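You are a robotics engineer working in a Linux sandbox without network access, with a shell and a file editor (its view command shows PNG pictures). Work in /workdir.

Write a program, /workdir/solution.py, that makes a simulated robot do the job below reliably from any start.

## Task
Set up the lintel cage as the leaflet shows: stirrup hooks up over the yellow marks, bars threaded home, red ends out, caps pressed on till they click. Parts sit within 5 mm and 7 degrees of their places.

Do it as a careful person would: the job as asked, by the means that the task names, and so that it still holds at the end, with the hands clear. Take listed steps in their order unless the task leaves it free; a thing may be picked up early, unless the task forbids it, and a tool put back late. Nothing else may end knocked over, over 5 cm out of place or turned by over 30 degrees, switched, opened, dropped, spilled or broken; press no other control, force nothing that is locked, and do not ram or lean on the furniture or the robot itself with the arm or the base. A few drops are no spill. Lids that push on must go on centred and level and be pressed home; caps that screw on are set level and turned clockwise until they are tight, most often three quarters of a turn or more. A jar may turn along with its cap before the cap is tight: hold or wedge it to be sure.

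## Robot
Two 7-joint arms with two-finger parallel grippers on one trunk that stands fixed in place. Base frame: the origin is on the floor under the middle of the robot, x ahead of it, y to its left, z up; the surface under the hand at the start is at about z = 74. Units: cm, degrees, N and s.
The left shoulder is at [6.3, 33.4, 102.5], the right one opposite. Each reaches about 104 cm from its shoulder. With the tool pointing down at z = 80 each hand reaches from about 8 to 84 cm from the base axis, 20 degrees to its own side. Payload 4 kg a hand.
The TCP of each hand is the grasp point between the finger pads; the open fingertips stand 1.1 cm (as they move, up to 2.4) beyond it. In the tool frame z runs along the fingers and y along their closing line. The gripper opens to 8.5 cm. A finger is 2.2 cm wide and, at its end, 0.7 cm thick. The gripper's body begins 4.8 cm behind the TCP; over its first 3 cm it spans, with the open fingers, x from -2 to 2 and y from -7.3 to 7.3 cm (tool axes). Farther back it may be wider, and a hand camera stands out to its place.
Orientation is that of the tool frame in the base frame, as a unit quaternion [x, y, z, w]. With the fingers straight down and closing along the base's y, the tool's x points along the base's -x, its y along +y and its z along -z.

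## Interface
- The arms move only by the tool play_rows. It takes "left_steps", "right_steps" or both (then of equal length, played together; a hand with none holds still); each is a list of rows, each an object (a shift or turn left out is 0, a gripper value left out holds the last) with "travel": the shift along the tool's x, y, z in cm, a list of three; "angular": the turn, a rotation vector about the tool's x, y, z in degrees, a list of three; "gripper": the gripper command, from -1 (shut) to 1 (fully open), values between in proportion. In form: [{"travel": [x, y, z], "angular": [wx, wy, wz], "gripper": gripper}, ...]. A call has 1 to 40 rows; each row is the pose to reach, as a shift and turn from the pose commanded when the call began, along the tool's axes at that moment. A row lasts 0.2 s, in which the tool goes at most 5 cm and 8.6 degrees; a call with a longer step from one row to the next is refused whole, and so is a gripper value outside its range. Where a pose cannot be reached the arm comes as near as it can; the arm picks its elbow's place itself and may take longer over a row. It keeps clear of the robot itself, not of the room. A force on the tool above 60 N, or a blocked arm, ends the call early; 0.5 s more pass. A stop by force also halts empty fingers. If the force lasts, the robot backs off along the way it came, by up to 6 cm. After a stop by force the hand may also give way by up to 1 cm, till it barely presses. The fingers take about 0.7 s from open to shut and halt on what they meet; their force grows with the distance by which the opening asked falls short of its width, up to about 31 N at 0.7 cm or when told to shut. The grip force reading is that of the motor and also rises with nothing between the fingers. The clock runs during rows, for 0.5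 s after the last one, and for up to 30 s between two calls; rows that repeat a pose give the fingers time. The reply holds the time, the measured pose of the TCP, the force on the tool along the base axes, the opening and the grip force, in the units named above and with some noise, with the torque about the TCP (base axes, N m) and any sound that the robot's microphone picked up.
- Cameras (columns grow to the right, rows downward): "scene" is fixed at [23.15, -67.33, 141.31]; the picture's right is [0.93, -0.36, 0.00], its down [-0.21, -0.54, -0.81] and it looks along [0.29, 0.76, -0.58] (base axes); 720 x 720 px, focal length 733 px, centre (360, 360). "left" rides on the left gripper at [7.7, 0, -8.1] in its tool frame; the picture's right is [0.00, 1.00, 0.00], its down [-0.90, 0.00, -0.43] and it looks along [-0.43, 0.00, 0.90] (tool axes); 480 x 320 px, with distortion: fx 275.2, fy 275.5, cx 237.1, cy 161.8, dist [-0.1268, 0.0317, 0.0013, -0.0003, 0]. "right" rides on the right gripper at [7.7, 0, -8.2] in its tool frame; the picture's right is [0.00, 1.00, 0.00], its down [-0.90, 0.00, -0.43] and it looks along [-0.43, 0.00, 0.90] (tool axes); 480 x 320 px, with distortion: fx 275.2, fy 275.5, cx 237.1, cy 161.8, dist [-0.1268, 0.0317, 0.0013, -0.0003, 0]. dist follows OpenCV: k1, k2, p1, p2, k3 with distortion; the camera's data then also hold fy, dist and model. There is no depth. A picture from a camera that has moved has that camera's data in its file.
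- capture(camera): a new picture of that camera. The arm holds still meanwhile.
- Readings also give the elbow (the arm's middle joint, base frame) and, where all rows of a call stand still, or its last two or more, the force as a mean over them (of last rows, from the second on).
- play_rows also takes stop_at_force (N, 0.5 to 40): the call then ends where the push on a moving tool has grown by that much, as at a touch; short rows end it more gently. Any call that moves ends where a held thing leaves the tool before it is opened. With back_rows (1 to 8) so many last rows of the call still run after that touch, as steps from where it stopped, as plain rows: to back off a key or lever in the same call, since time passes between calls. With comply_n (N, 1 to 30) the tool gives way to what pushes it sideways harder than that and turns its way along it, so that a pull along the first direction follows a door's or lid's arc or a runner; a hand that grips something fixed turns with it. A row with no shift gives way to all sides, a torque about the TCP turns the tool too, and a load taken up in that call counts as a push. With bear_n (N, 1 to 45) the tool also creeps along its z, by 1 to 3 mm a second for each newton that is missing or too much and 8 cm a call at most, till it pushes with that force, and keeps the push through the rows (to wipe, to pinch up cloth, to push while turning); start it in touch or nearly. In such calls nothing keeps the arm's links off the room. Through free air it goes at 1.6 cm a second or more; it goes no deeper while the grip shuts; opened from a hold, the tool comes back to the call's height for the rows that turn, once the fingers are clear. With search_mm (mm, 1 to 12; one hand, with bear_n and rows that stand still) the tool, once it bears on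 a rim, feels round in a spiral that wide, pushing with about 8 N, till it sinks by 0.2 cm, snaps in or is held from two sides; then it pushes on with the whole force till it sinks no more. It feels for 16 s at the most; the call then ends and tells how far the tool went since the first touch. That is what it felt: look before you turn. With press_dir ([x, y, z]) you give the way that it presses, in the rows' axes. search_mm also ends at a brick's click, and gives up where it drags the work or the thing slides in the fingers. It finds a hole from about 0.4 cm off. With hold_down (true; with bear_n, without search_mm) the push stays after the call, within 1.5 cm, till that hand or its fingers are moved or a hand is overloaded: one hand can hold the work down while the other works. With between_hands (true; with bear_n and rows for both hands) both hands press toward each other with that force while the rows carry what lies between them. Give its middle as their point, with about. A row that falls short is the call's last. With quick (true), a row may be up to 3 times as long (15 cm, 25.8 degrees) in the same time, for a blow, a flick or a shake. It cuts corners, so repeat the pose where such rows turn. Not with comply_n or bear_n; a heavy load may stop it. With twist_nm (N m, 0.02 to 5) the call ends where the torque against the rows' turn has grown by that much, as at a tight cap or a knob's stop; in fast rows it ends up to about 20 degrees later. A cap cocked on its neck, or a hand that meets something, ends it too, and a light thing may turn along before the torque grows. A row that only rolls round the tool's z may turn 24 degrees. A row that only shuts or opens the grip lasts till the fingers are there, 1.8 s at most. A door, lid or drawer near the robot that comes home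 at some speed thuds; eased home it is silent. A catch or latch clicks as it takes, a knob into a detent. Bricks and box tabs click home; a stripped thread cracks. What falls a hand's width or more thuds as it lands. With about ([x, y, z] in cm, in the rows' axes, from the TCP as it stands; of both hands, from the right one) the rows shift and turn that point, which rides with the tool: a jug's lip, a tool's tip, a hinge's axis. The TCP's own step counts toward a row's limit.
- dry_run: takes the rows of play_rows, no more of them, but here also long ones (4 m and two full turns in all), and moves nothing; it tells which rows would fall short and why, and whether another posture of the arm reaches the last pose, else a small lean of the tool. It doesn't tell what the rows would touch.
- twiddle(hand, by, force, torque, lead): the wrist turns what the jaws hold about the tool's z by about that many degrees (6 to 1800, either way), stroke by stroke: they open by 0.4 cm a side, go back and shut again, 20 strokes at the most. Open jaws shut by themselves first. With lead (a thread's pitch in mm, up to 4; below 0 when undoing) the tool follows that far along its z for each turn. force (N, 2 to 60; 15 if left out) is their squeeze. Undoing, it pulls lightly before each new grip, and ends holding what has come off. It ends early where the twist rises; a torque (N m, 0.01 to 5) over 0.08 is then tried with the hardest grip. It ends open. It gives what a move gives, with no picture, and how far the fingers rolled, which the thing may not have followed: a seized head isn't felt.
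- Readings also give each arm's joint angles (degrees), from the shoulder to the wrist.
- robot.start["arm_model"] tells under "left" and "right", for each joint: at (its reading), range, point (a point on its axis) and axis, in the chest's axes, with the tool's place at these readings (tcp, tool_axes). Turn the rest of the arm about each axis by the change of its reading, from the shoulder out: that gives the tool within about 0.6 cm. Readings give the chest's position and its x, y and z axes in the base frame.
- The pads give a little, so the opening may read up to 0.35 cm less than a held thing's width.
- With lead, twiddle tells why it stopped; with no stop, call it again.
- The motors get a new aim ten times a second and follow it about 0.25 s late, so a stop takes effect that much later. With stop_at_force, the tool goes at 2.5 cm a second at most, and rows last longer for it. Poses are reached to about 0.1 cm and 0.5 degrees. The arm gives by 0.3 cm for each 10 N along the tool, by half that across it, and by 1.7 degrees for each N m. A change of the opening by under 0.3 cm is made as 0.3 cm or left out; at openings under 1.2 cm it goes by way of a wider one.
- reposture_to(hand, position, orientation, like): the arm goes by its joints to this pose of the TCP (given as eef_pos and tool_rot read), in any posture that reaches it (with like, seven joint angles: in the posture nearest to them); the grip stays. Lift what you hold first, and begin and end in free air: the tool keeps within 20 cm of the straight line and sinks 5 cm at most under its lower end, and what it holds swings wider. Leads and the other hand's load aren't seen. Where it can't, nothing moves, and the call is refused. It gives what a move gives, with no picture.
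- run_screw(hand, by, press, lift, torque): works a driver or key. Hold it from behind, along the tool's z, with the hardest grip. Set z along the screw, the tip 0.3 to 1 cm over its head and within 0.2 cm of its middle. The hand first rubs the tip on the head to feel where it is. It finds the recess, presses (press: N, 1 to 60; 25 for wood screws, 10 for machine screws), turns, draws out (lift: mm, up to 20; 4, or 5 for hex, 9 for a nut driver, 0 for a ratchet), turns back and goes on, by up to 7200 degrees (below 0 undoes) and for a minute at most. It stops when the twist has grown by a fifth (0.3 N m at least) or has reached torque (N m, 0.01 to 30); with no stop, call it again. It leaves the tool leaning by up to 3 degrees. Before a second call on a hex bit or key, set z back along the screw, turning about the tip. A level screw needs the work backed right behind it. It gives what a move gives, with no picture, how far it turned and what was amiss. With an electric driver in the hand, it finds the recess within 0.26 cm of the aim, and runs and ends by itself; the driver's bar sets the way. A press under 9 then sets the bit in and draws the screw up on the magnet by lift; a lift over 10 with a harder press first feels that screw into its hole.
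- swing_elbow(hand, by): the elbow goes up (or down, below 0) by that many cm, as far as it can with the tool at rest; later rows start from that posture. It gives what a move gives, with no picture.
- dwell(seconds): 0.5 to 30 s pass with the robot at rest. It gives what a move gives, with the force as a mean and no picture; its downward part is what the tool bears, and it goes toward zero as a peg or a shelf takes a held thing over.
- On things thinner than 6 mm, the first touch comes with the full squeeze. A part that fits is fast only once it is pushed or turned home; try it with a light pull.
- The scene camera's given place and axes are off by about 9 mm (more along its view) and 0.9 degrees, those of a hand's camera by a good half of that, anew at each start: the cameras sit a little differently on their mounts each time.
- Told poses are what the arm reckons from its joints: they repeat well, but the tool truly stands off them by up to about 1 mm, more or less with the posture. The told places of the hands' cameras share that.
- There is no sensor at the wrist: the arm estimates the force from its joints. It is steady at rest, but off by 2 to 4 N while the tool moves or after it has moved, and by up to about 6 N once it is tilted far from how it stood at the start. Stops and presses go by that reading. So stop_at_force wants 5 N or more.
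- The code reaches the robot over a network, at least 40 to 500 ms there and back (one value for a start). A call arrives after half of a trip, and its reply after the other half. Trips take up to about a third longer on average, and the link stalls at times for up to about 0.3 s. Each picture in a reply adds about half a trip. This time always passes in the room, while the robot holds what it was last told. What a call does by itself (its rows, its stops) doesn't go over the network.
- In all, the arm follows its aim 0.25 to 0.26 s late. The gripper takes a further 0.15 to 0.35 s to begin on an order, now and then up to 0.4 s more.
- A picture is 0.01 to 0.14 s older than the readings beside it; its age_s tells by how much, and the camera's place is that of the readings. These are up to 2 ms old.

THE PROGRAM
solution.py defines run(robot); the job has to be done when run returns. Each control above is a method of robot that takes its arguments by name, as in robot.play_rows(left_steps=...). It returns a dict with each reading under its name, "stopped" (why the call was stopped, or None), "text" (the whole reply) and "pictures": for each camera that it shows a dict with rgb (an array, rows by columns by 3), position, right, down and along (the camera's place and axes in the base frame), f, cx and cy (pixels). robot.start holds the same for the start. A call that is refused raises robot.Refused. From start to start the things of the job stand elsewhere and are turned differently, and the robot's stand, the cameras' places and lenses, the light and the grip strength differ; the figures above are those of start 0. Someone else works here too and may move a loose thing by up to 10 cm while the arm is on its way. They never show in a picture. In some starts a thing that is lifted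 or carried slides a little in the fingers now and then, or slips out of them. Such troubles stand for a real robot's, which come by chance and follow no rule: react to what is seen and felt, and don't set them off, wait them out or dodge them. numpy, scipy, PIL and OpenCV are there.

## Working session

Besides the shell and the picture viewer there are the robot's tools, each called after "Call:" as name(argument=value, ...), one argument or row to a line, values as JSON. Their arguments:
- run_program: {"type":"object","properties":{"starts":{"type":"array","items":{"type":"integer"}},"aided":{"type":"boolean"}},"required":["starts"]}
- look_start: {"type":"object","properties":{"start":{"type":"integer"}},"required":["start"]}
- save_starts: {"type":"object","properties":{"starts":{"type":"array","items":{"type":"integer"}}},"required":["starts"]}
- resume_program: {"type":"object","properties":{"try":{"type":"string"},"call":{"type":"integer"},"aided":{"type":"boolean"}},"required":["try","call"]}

Start 0 reads:
time: 0.0
left_eef_pos: [48.51, 35.02, 110.44]
left_tool_rot: [0.0, 1.0, 0.001, 0.0]
left_wrist_force: [0.0, 0.0, 0.0]
left_torque: [0.0, 0.0, 0.0]
left_width: 8.53
left_gripper_force: 0.0
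left_joint angles: [37.3, 21.0, 60.2, 79.2, -18.1, 90.0, -158.9]
left_elbow: [18.9, 24.2, 141.59]
right_eef_pos: [45.22, -8.35, 109.77]
right_tool_rot: [0.0, 1.0, 0.0, 0.001]
right_wrist_force: [0.0, 0.0, 0.0]
right_torque: [0.0, 0.0, 0.0]
right_width: 8.53
right_gripper_force: 0.0
right_joint angles: [17.8, 22.5, -22.8, 70.7, 8.6, 88.4, 140.8]
right_elbow: [21.3, -28.69, 141.51]
chest position: [-0.01, 0.02, 102.46]
chest axes: [[1.0, -0.0002, 0.0], [0.0002, 1.0, 0.0], [0.0, 0.0, 1.0]]
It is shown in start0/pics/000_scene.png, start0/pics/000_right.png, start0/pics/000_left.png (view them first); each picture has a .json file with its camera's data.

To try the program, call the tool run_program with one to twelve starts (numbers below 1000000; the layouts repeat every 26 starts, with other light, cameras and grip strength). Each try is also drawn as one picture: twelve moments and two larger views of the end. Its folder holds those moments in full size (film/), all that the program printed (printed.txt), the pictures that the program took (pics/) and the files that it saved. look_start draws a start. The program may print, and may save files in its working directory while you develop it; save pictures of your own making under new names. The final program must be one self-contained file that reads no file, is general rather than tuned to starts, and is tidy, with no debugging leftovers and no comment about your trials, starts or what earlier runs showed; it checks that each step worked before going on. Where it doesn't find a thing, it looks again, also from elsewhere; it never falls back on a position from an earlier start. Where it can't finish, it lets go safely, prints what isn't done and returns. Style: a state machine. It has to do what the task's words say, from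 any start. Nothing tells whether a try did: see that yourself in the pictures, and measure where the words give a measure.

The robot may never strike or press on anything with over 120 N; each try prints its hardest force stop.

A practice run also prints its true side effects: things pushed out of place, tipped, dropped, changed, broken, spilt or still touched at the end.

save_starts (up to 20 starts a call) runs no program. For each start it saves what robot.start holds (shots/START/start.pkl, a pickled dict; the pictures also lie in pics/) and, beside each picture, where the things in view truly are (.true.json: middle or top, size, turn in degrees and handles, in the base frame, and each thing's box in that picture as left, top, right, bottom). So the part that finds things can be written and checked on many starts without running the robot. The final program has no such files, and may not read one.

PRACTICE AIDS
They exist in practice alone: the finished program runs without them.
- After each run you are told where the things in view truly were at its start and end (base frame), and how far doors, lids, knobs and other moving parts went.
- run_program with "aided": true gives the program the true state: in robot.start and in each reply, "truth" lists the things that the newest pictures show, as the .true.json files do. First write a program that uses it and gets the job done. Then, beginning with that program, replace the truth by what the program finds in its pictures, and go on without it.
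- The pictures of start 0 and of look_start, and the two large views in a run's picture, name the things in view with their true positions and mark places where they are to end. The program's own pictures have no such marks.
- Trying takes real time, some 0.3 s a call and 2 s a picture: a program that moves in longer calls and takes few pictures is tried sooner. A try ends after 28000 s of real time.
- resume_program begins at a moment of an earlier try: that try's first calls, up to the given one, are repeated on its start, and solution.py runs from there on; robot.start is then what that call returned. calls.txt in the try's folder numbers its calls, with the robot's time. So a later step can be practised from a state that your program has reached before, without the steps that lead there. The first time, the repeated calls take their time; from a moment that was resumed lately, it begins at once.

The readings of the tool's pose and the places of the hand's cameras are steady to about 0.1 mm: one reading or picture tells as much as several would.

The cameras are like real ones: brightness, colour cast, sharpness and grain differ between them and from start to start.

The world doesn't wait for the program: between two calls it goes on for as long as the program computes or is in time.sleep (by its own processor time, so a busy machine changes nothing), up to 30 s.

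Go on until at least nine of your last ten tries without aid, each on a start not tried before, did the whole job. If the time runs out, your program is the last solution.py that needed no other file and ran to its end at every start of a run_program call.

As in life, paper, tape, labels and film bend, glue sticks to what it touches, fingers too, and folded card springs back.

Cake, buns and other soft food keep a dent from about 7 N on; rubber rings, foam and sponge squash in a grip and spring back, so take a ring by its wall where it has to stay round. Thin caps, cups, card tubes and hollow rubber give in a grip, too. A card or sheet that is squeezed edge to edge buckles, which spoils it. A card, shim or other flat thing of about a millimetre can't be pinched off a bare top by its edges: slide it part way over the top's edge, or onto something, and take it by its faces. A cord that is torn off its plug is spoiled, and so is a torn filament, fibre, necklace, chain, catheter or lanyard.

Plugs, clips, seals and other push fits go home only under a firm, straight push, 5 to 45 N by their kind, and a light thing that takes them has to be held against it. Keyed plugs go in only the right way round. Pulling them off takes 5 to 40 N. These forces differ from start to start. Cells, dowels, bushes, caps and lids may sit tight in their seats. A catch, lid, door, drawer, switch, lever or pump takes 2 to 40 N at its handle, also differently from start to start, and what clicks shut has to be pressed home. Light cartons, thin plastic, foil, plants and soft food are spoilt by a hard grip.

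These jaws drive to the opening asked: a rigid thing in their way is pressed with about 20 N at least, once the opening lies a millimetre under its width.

```bash
cd /workdir; ls -laR . | head -50; cat start0/pics/*.json
```

```text
.:
total 16
drwxr-xr-x  4 agent agent 4096 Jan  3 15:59 .
drwxr-xr-x 22 root  root  4096 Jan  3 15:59 ..
drwxr-xr-x  2 agent agent 4096 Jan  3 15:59 pics
drwxr-xr-x  3 agent agent 4096 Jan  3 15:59 start0

./pics:
total 8
drwxr-xr-x 2 agent agent 4096 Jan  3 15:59 .
drwxr-xr-x 4 agent agent 4096 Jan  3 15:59 ..

./start0:
total 12
drwxr-xr-x 3 agent agent 4096 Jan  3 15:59 .
drwxr-xr-x 4 agent agent 4096 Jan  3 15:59 ..
drwxr-xr-x 2 agent agent 4096 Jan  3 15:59 pics

./start0/pics:
total 1196
drwxr-xr-x 2 agent agent   4096 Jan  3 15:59 .
drwxr-xr-x 3 agent agent   4096 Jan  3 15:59 ..
-rw-r--r-- 1 agent agent    272 Jan  1  1970 000_left.json
-rw-r--r-- 1 agent agent 201283 Jan  1  1970 000_left.png
-rw-r--r-- 1 agent agent    273 Jan  1  1970 000_right.json
-rw-r--r-- 1 agent agent 230898 Jan  1  1970 000_right.png
-rw-r--r-- 1 agent agent    195 Jan  1  1970 000_scene.json
-rw-r--r-- 1 agent agent 764524 Jan  1  1970 000_scene.png
{"position": [40.84, 35.03, 118.52], "right": [0.0005, 1.0, 0.0003], "down": [0.9026, -0.0006, 0.4305], "along": [0.4305, 0.0001, -0.9026], "f": 275.2, "cx": 237.1, "cy": 161.8, "fy": 275.5, "dist": [-0.1268, 0.0317, 0.0013, -0.0003, 0], "model": "radial", "age_s": 0.024}{"position": [37.67, -8.29, 117.91], "right": [0.001, 1.0, -0.0004], "down": [0.9025, -0.0008, 0.4307], "along": [0.4307, -0.0008, -0.9025], "f": 275.2, "cx": 237.1, "cy": 161.8, "fy": 275.5, "dist": [-0.1268, 0.0317, 0.0013, -0.0003, 0], "model": "radial", "age_s": 0.026}{"position": [23.15, -67.33, 141.31], "right": [0.934, -0.3572, 0.0], "down":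 [-0.2074, -0.5423, -0.8142], "along": [0.2908, 0.7605, -0.5806], "f": 732.6, "cx": 360.0, "cy": 360.0, "age_s": 0.03}
```

View /workdir/start0/pics/000_scene.png

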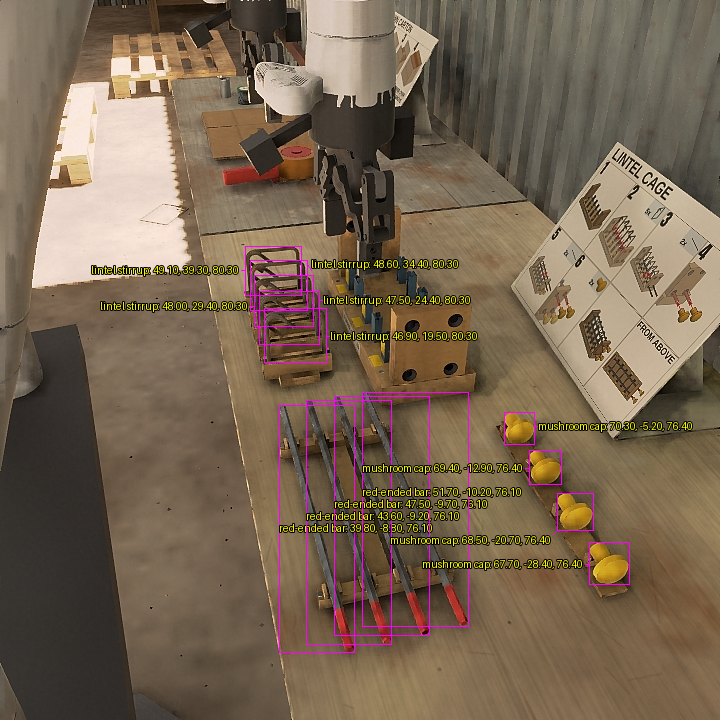

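View /workdir/start0/pics/000_right.png

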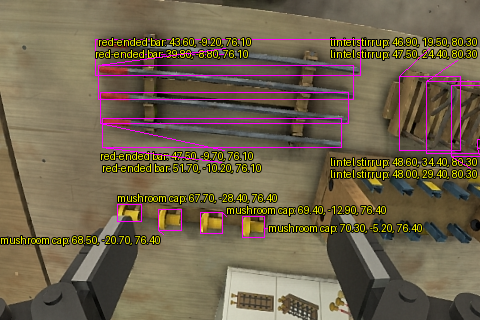

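View /workdir/start0/pics/000_left.png

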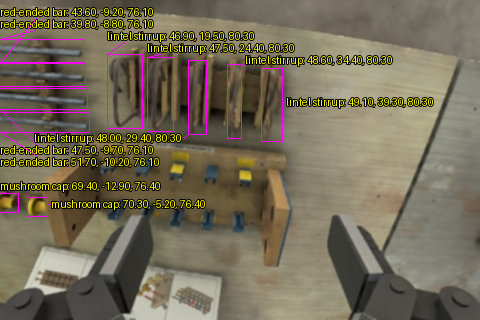

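Call:
save_starts(
  starts=[0,1,2,3,4,5,6,7,8,9,10,11,12],
)

```text
shots/0: start.pkl, pics/000_scene.true.json, pics/000_right.true.json, pics/000_left.true.json
shots/1: start.pkl, pics/000_scene.true.json, pics/000_right.true.json, pics/000_left.true.json
shots/2: start.pkl, pics/000_scene.true.json, pics/000_right.true.json, pics/000_left.true.json
shots/3: start.pkl, pics/000_scene.true.json, pics/000_right.true.json, pics/000_left.true.json
shots/4: start.pkl, pics/000_scene.true.json, pics/000_right.true.json, pics/000_left.true.json
shots/5: start.pkl, pics/000_scene.true.json, pics/000_right.true.json, pics/000_left.true.json
shots/6: start.pkl, pics/000_scene.true.json, pics/000_right.true.json, pics/000_left.true.json
shots/7: start.pkl, pics/000_scene.true.json, pics/000_right.true.json, pics/000_left.true.json
shots/8: start.pkl, pics/000_scene.true.json, pics/000_right.true.json, pics/000_left.true.json
shots/9: start.pkl, pics/000_scene.true.json, pics/000_right.true.json, pics/000_left.true.json
shots/10: start.pkl, pics/000_scene.true.json, pics/000_right.true.json, pics/000_left.true.json
shots/11: start.pkl, pics/000_scene.true.json, pics/000_right.true.json, pics/000_left.true.json
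shots/12: start.pkl, pics/000_scene.true.json, pics/000_right.true.json, pics/000_left.true.json
```

```bash
cd /workdir; ls -R shots | head -40; nproc; free -g; python3 -c "import cv2, scipy, numpy; print(cv2.__version__, scipy.__version__, numpy.__version__)"; pip list 2>/dev/null | head -50
```

```text
shots:
0
1
10
11
12
2
3
4
5
6
7
8
9

shots/0:
pics
start.pkl

shots/0/pics:
000_left.json
000_left.png
000_left.true.json
000_right.json
000_right.png
000_right.true.json
000_scene.json
000_scene.png
000_scene.true.json

shots/1:
pics
start.pkl

shots/1/pics:
000_left.json
000_left.png
000_left.true.json
000_right.json
000_right.png
2
               total        used        free      shared  buff/cache   available
Mem:               3           0           3           0           0           3
Swap:              0           0           0
4.12.0 1.16.1 2.3.5
```

```bash
cd /workdir; cat shots/0/pics/000_scene.true.json; echo; python3 -c "
import pickle
d=pickle.load(open('shots/0/start.pkl','rb'))
for k,v in d.items():
    if k=='pictures':
        for c,p in v.items(): print(c,{a:(b if a!='rgb' else b.shape) for a,b in p.items()})
    else: print(k,v)
"
```

```text
{"time_s": 0.0, "things": [{"name": "lintel stirrup", "centre": [49.1, 39.3, 80.3], "size": [1.3, 9.1, 11.1], "yaw": -96.0, "tilt": 1, "foot_top_z": [74.7, 85.9], "box": [245, 246, 301, 295]}, {"name": "lintel stirrup", "centre": [48.6, 34.4, 80.3], "size": [1.3, 9.1, 11.1], "yaw": -96.0, "tilt": 1, "foot_top_z": [74.7, 85.9], "box": [250, 260, 307, 310]}, {"name": "lintel stirrup", "centre": [48.0, 29.4, 80.3], "size": [1.3, 9.1, 11.1], "yaw": -96.0, "tilt": 1, "foot_top_z": [74.7, 85.9], "box": [254, 275, 313, 326]}, {"name": "lintel stirrup", "centre": [47.5, 24.4, 80.3], "size": [1.3, 9.1, 11.1], "yaw":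 -96.0, "tilt": 1, "foot_top_z": [74.7, 85.9], "box": [259, 291, 319, 344]}, {"name": "lintel stirrup", "centre": [46.9, 19.5, 80.3], "size": [1.3, 9.1, 11.1], "yaw": -96.0, "tilt": 1, "foot_top_z": [74.7, 85.9], "box": [264, 308, 326, 362]}, {"name": "red-ended bar", "centre": [39.8, -8.8, 76.1], "size": [1.0, 1.0, 39.0], "yaw": 174.0, "tilt": 90, "foot_top_z": [75.5, 76.7], "box": [279, 405, 354, 652]}, {"name": "red-ended bar", "centre": [43.6, -9.2, 76.1], "size": [1.0, 1.0, 39.0], "yaw": -6.0, "tilt": 90, "foot_top_z": [75.5, 76.7], "box": [306, 400, 391, 644]}, {"name": "red-ended bar", "centre": [47.5, -9.7, 76.1], "size": [1.0, 1.0, 39.0], "yaw": -6.0, "tilt": 90, "foot_top_z": [75.5, 76.7], "box": [334, 396, 429, 635]}, {"name": "red-ended bar", "centre": [51.7, -10.2, 76.1], "size": [1.0, 1.0, 39.0], "yaw": 174.0, "tilt": 90, "foot_top_z": [75.5, 76.7], "box": [362, 392, 468, 626]}, {"name": "mushroom cap", "centre": [70.3, -5.2, 76.4], "size": [3.8, 3.8, 3.9], "yaw": 169.0, "tilt": 90, "foot_top_z": [74.5, 78.3], "box": [504, 412, 534, 444]}, {"name": "mushroom cap", "centre": [69.4, -12.9, 76.4], "size": [3.8, 3.8, 3.9], "yaw": 169.0, "tilt": 90, "foot_top_z": [74.5, 78.3], "box": [529, 450, 561, 484]}, {"name": "mushroom cap", "centre": [68.5, -20.7, 76.4], "size": [3.8, 3.8, 3.9], "yaw": 169.0, "tilt": 90, "foot_top_z": [74.5, 78.3], "box": [557, 493, 593, 530]}, {"name": "mushroom cap", "centre": [67.7, -28.4, 76.4], "size": [3.8, 3.8, 3.9], "yaw": 169.0, "tilt": 90, "foot_top_z": [74.5, 78.3], "box": [589, 542, 629, 584]}]}
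stopped None
text time: 0.0
left_eef_pos: [48.51, 35.02, 110.44]
left_tool_rot: [0.0, 1.0, 0.001, 0.0]
left_wrist_force: [0.0, 0.0, 0.0]
left_torque: [0.0, 0.0, 0.0]
left_width: 8.53
left_gripper_force: 0.0
left_joint angles: [37.3, 21.0, 60.2, 79.2, -18.1, 90.0, -158.9]
left_elbow: [18.9, 24.2, 141.59]
right_eef_pos: [45.22, -8.35, 109.77]
right_tool_rot: [0.0, 1.0, 0.0, 0.001]
right_wrist_force: [0.0, 0.0, 0.0]
right_torque: [0.0, 0.0, 0.0]
right_width: 8.53
right_gripper_force: 0.0
right_joint angles: [17.8, 22.5, -22.8, 70.7, 8.6, 88.4, 140.8]
right_elbow: [21.3, -28.69, 141.51]
chest position: [-0.01, 0.02, 102.46]
chest axes: [[1.0, -0.0002, 0.0], [0.0002, 1.0, 0.0], [0.0, 0.0, 1.0]]
time 0.0
left_eef_pos [48.51, 35.02, 110.44]
left_tool_rot [0.0, 1.0, 0.001, 0.0]
left_wrist_force [0.0, 0.0, 0.0]
left_torque [0.0, 0.0, 0.0]
left_width 8.53
left_gripper_force 0.0
left_joint angles [37.3, 21.0, 60.2, 79.2, -18.1, 90.0, -158.9]
left_elbow [18.9, 24.2, 141.59]
right_eef_pos [45.22, -8.35, 109.77]
right_tool_rot [0.0, 1.0, 0.0, 0.001]
right_wrist_force [0.0, 0.0, 0.0]
right_torque [0.0, 0.0, 0.0]
right_width 8.53
right_gripper_force 0.0
right_joint angles [17.8, 22.5, -22.8, 70.7, 8.6, 88.4, 140.8]
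right_elbow [21.3, -28.69, 141.51]
chest position [-0.01, 0.02, 102.46]
chest axes [[1.0, -0.0002, 0.0], [0.0002, 1.0, 0.0], [0.0, 0.0, 1.0]]
scene {'position': array([ 23.15, -67.33, 141.31]), 'right': array([ 0.934 , -0.3572,  0.    ]), 'down': array([-0.2074, -0.5423, -0.8142]), 'along': array([ 0.2908,  0.7605, -0.5806]), 'f': 732.6, 'cx': 360.0, 'cy': 360.0, 'age_s': 0.03, 'rgb': (720, 720, 3)}
right {'position': array([ 37.67,  -8.29, 117.91]), 'right': array([ 1.e-03,  1.e+00, -4.e-04]), 'down': array([ 9.025e-01, -8.000e-04,  4.307e-01]), 'along': array([ 4.307e-01, -8.000e-04, -9.025e-01]), 'f': 275.2, 'cx': 237.1, 'cy': 161.8, 'fy': 275.5, 'dist': array([-0.1268,  0.0317,  0.0013, -0.0003,  0.    ]), 'model': 'radial', 'age_s': 0.026, 'rgb': (320, 480, 3)}
left {'position': array([ 40.84,  35.03, 118.52]), 'right': array([5.e-04, 1.e+00, 3.e-04]), 'down': array([ 9.026e-01, -6.000e-04,  4.305e-01]), 'along': array([ 4.305e-01,  1.000e-04, -9.026e-01]), 'f': 275.2, 'cx': 237.1, 'cy': 161.8, 'fy': 275.5, 'dist': array([-0.1268,  0.0317,  0.0013, -0.0003,  0.    ]), 'model': 'radial', 'age_s': 0.024, 'rgb': (320, 480, 3)}
arm_model {'left': {'at': [37.3, 21.0, 60.2, 79.18, -18.09, 89.96, -158.85], 'range': [[-175.0, 175.0], [-126.0, 126.0], [-175.0, 175.0], [2.0, 145.0], [-175.0, 175.0], [-117.0, 117.0], [-175.0, 175.0]], 'point': [[6.0, 33.0, -12.84], [6.33, 33.43, 0.0], [12.71, 29.37, 19.64], [18.93, 24.23, 39.08], [38.58, 31.19, 38.89], [48.47, 35.0, 38.9], [48.49, 35.0, 22.15]], 'axis': [[0.0, 0.0, -1.0], [0.6059, 0.7955, 0.0], [0.2851, -0.2172, 0.9336], [-0.3433, 0.8862, 0.311], [0.9325, 0.3611, 0.0004], [-0.3611, 0.9325, 0.0006], [0.0009, 0.001, -1.0]], 'slides': [False, False, False, False, False, False, False], 'tcp': [48.5, 35.02, 7.95], 'tool_axes': [[-1.0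, -0.0004, -0.0009], [-0.0004, 1.0, 0.001], [0.0009, 0.001, -1.0]]}, 'right': {'at': [17.75, 22.46, -22.82, 70.72, 8.55, 88.39, 140.76], 'range': [[-175.0, 175.0], [-126.0, 126.0], [-175.0, 175.0], [2.0, 145.0], [-175.0, 175.0], [-117.0, 117.0], [-175.0, 175.0]], 'point': [[6.0, -33.0, -12.84], [6.16, -33.51, 0.0], [14.01, -31.67, 19.44], [21.27, -28.73, 38.98], [37.01, -15.06, 38.51], [45.2, -8.35, 38.22], [45.21, -8.33, 21.47]], 'axis': [[0.0, 0.0, 1.0], [-0.3049, 0.9524, 0.0], [-0.3638, -0.1165, -0.9242], [-0.6224, 0.7685, 0.1481], [-0.7743, -0.6323, 0.0272], [-0.6325, 0.7745, -0.0005], [-0.0011, -0.0002, 1.0]], 'slides': [False, False, False, False, False, False, False], 'tcp': [45.22, -8.33, 7.27], 'tool_axes': [[-1.0, 0.0, -0.0011], [0.0, 1.0, 0.0002], [0.0011, 0.0002, -1.0]]}}
```

```bash
cd /workdir; mkdir -p v; python3 -c "
import cv2, numpy as np
ims=[cv2.resize(cv2.imread(f'shots/{i}/pics/000_scene.png'),(480,480),interpolation=cv2.INTER_AREA) for i in range(12)]
cv2.imwrite('v/m0.png',np.vstack([np.hstack(ims[r*4:r*4+4]) for r in range(3)]))
im=cv2.imread('shots/0/pics/000_scene.png')
cv2.imwrite('v/leaf.png',cv2.resize(im[130:450,490:720],None,fx=4,fy=4,interpolation=cv2.INTER_CUBIC))
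cv2.imwrite('v/jig.png',cv2.resize(im[190:450,220:500],None,fx=4,fy=4,interpolation=cv2.INTER_CUBIC))
"
```

```text
(no output)
```

View /workdir/v/m0.png

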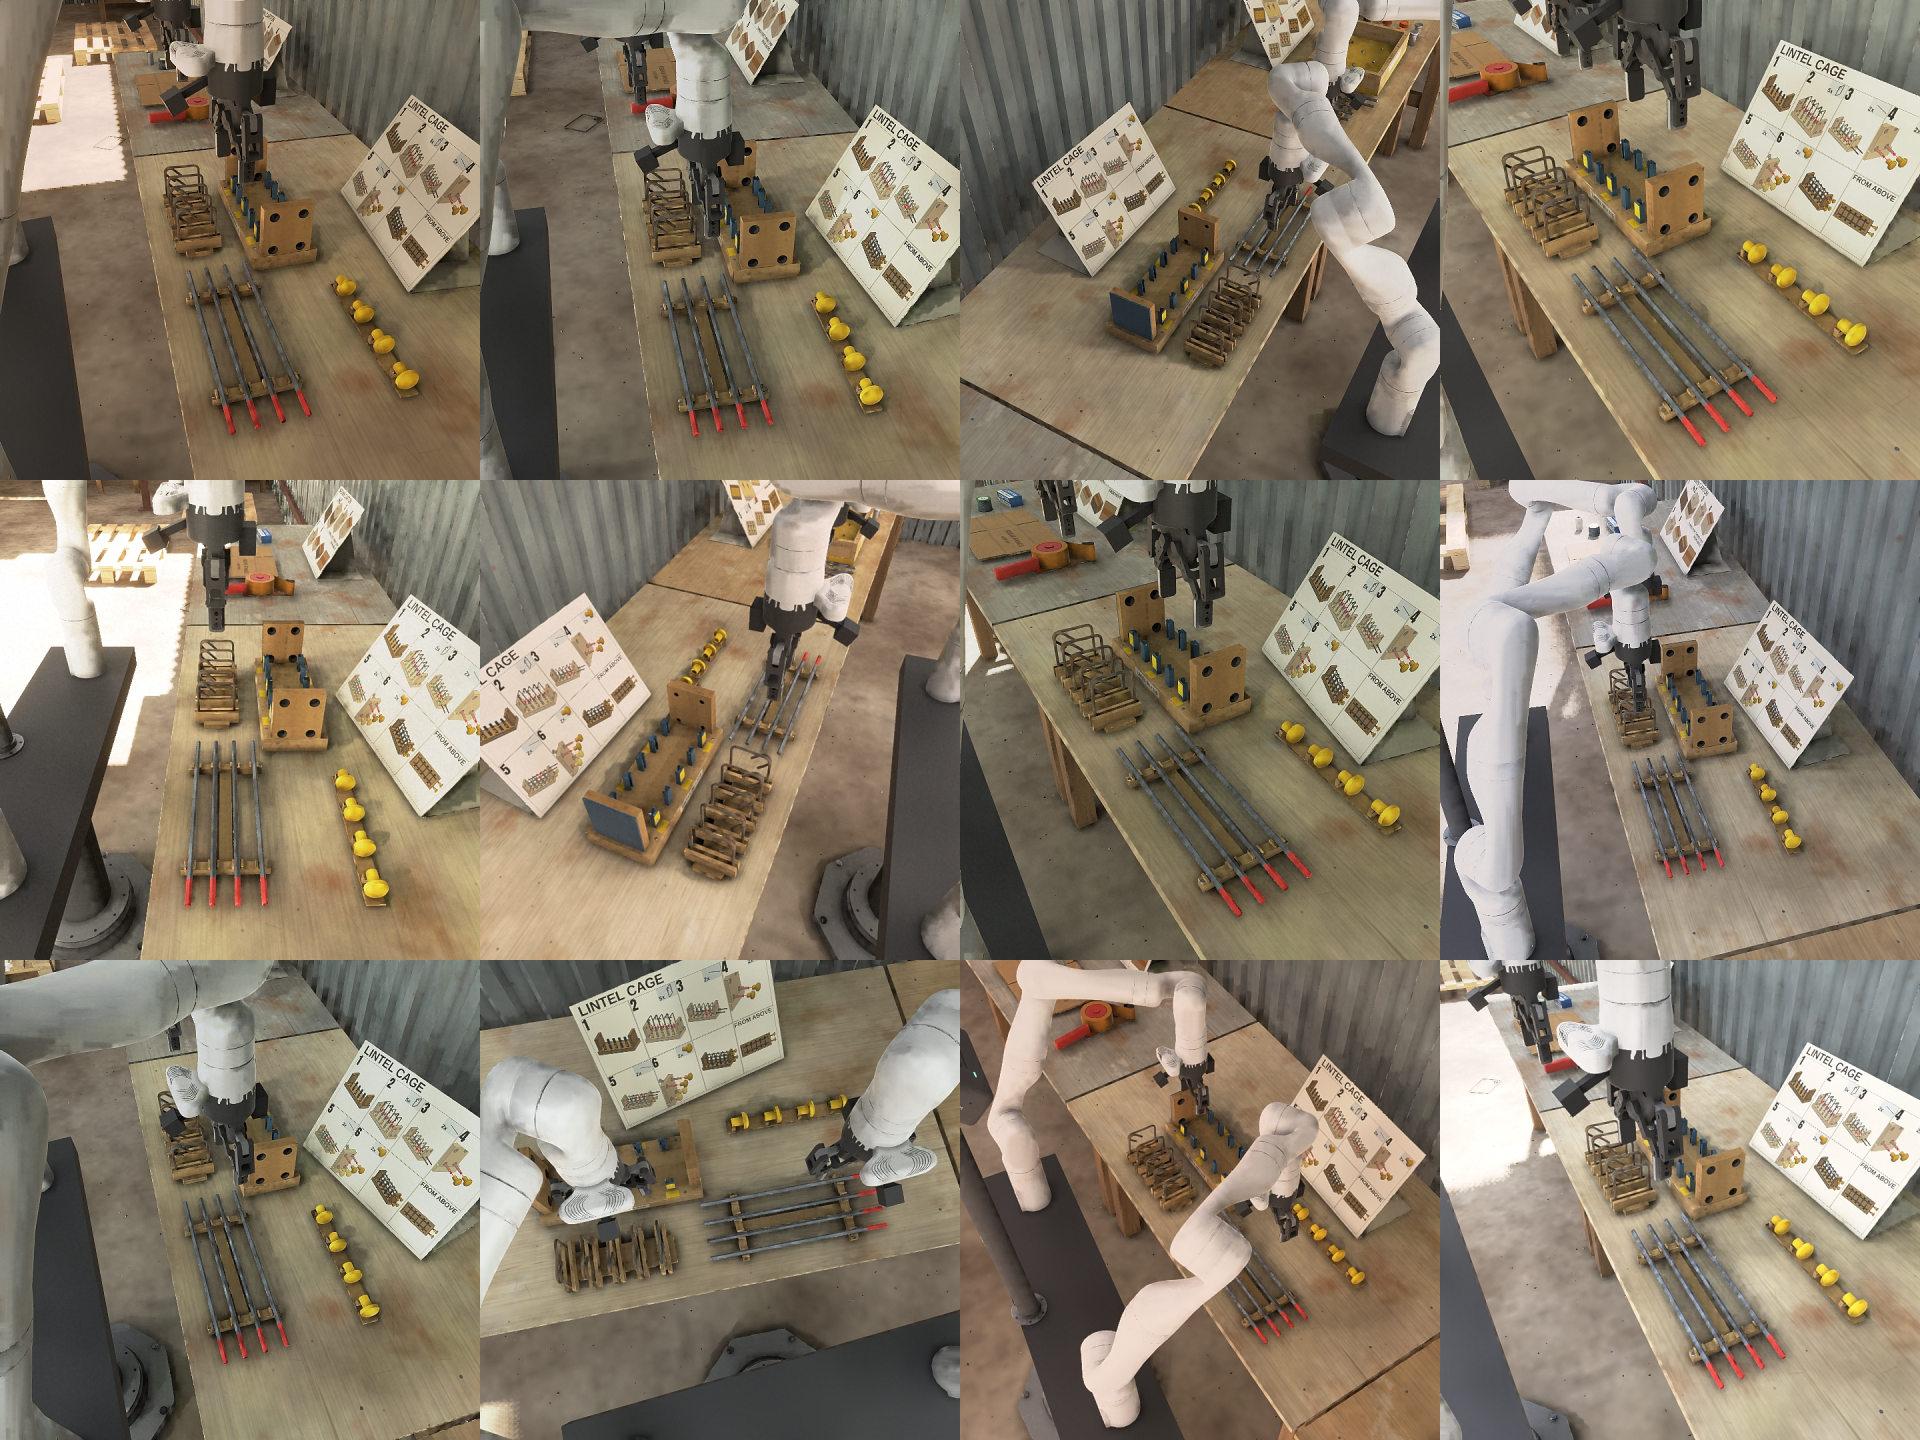

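View /workdir/v/leaf.png

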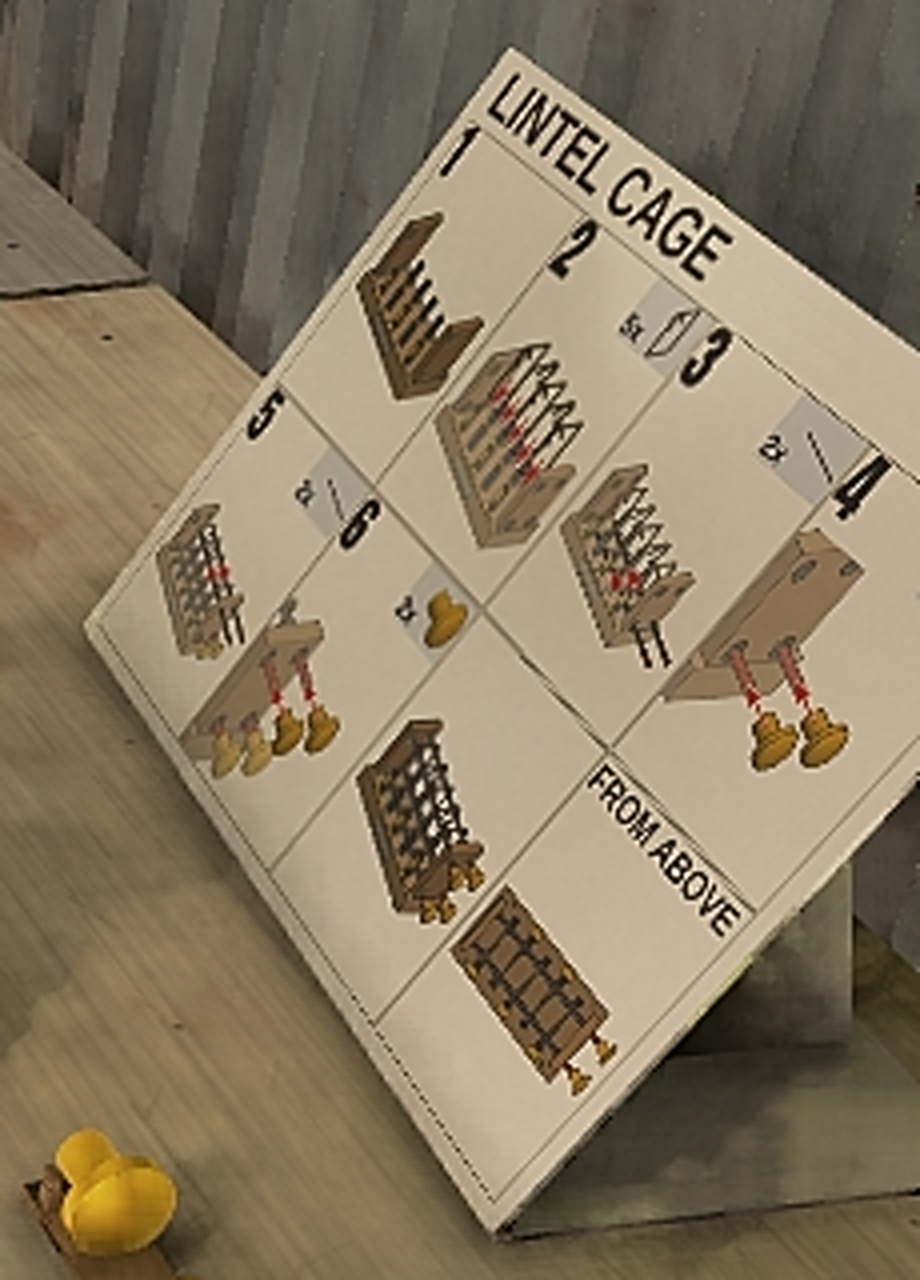

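View /workdir/v/jig.png

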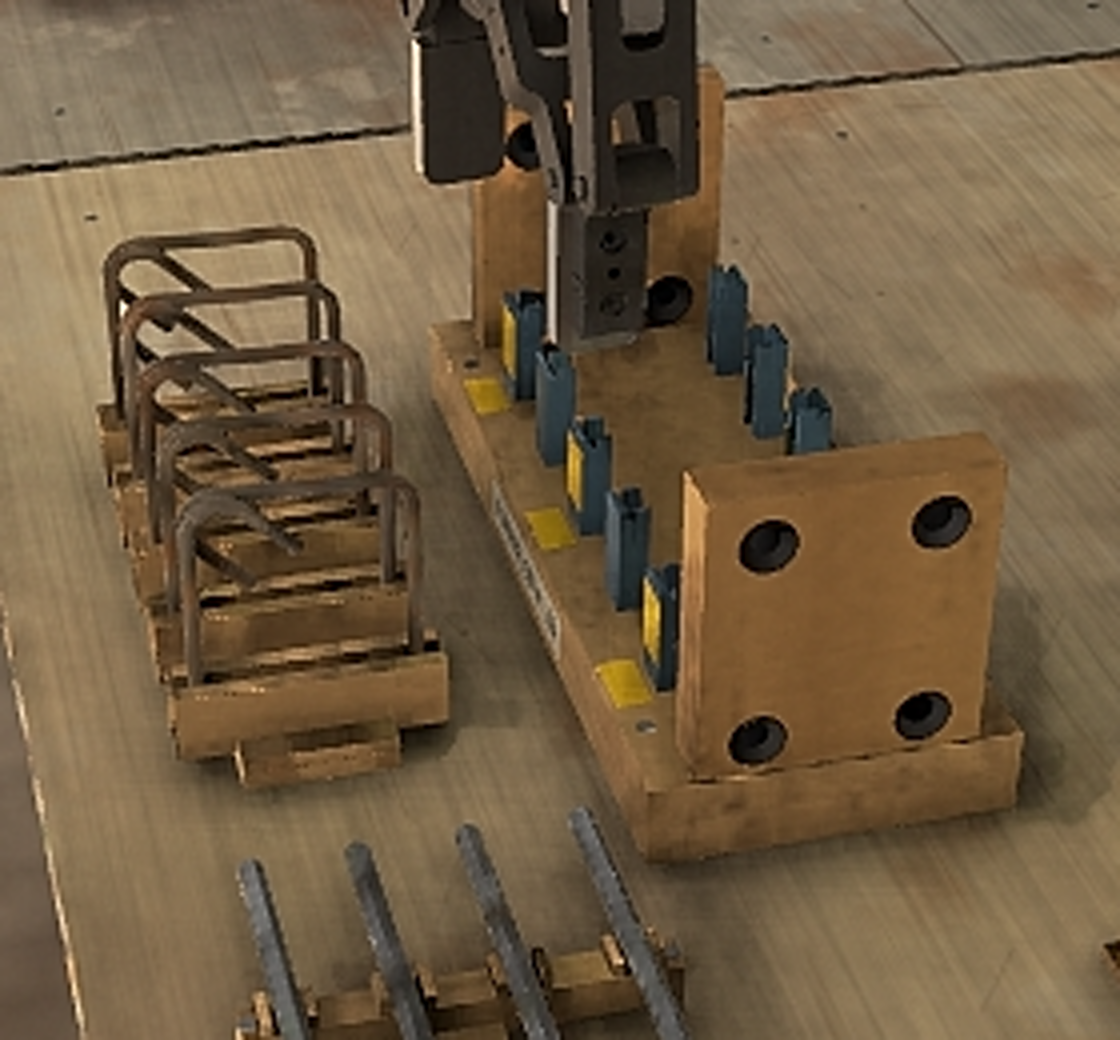

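Call:
save_starts(
  starts=[13,14,15,16,17,18,19,20,21,22,23,24,25],
)

```text
shots/13: start.pkl, pics/000_scene.true.json, pics/000_right.true.json, pics/000_left.true.json
shots/14: start.pkl, pics/000_scene.true.json, pics/000_right.true.json, pics/000_left.true.json
shots/15: start.pkl, pics/000_scene.true.json, pics/000_right.true.json, pics/000_left.true.json
shots/16: start.pkl, pics/000_scene.true.json, pics/000_right.true.json, pics/000_left.true.json
shots/17: start.pkl, pics/000_scene.true.json, pics/000_right.true.json, pics/000_left.true.json
shots/18: start.pkl, pics/000_scene.true.json, pics/000_right.true.json, pics/000_left.true.json
shots/19: start.pkl, pics/000_scene.true.json, pics/000_right.true.json, pics/000_left.true.json
shots/20: start.pkl, pics/000_scene.true.json, pics/000_right.true.json, pics/000_left.true.json
shots/21: start.pkl, pics/000_scene.true.json, pics/000_right.true.json, pics/000_left.true.json
shots/22: start.pkl, pics/000_scene.true.json, pics/000_right.true.json, pics/000_left.true.json
shots/23: start.pkl, pics/000_scene.true.json, pics/000_right.true.json, pics/000_left.true.json
shots/24: start.pkl, pics/000_scene.true.json, pics/000_right.true.json, pics/000_left.true.json
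shots/25: start.pkl, pics/000_scene.true.json, pics/000_right.true.json, pics/000_left.true.json
```

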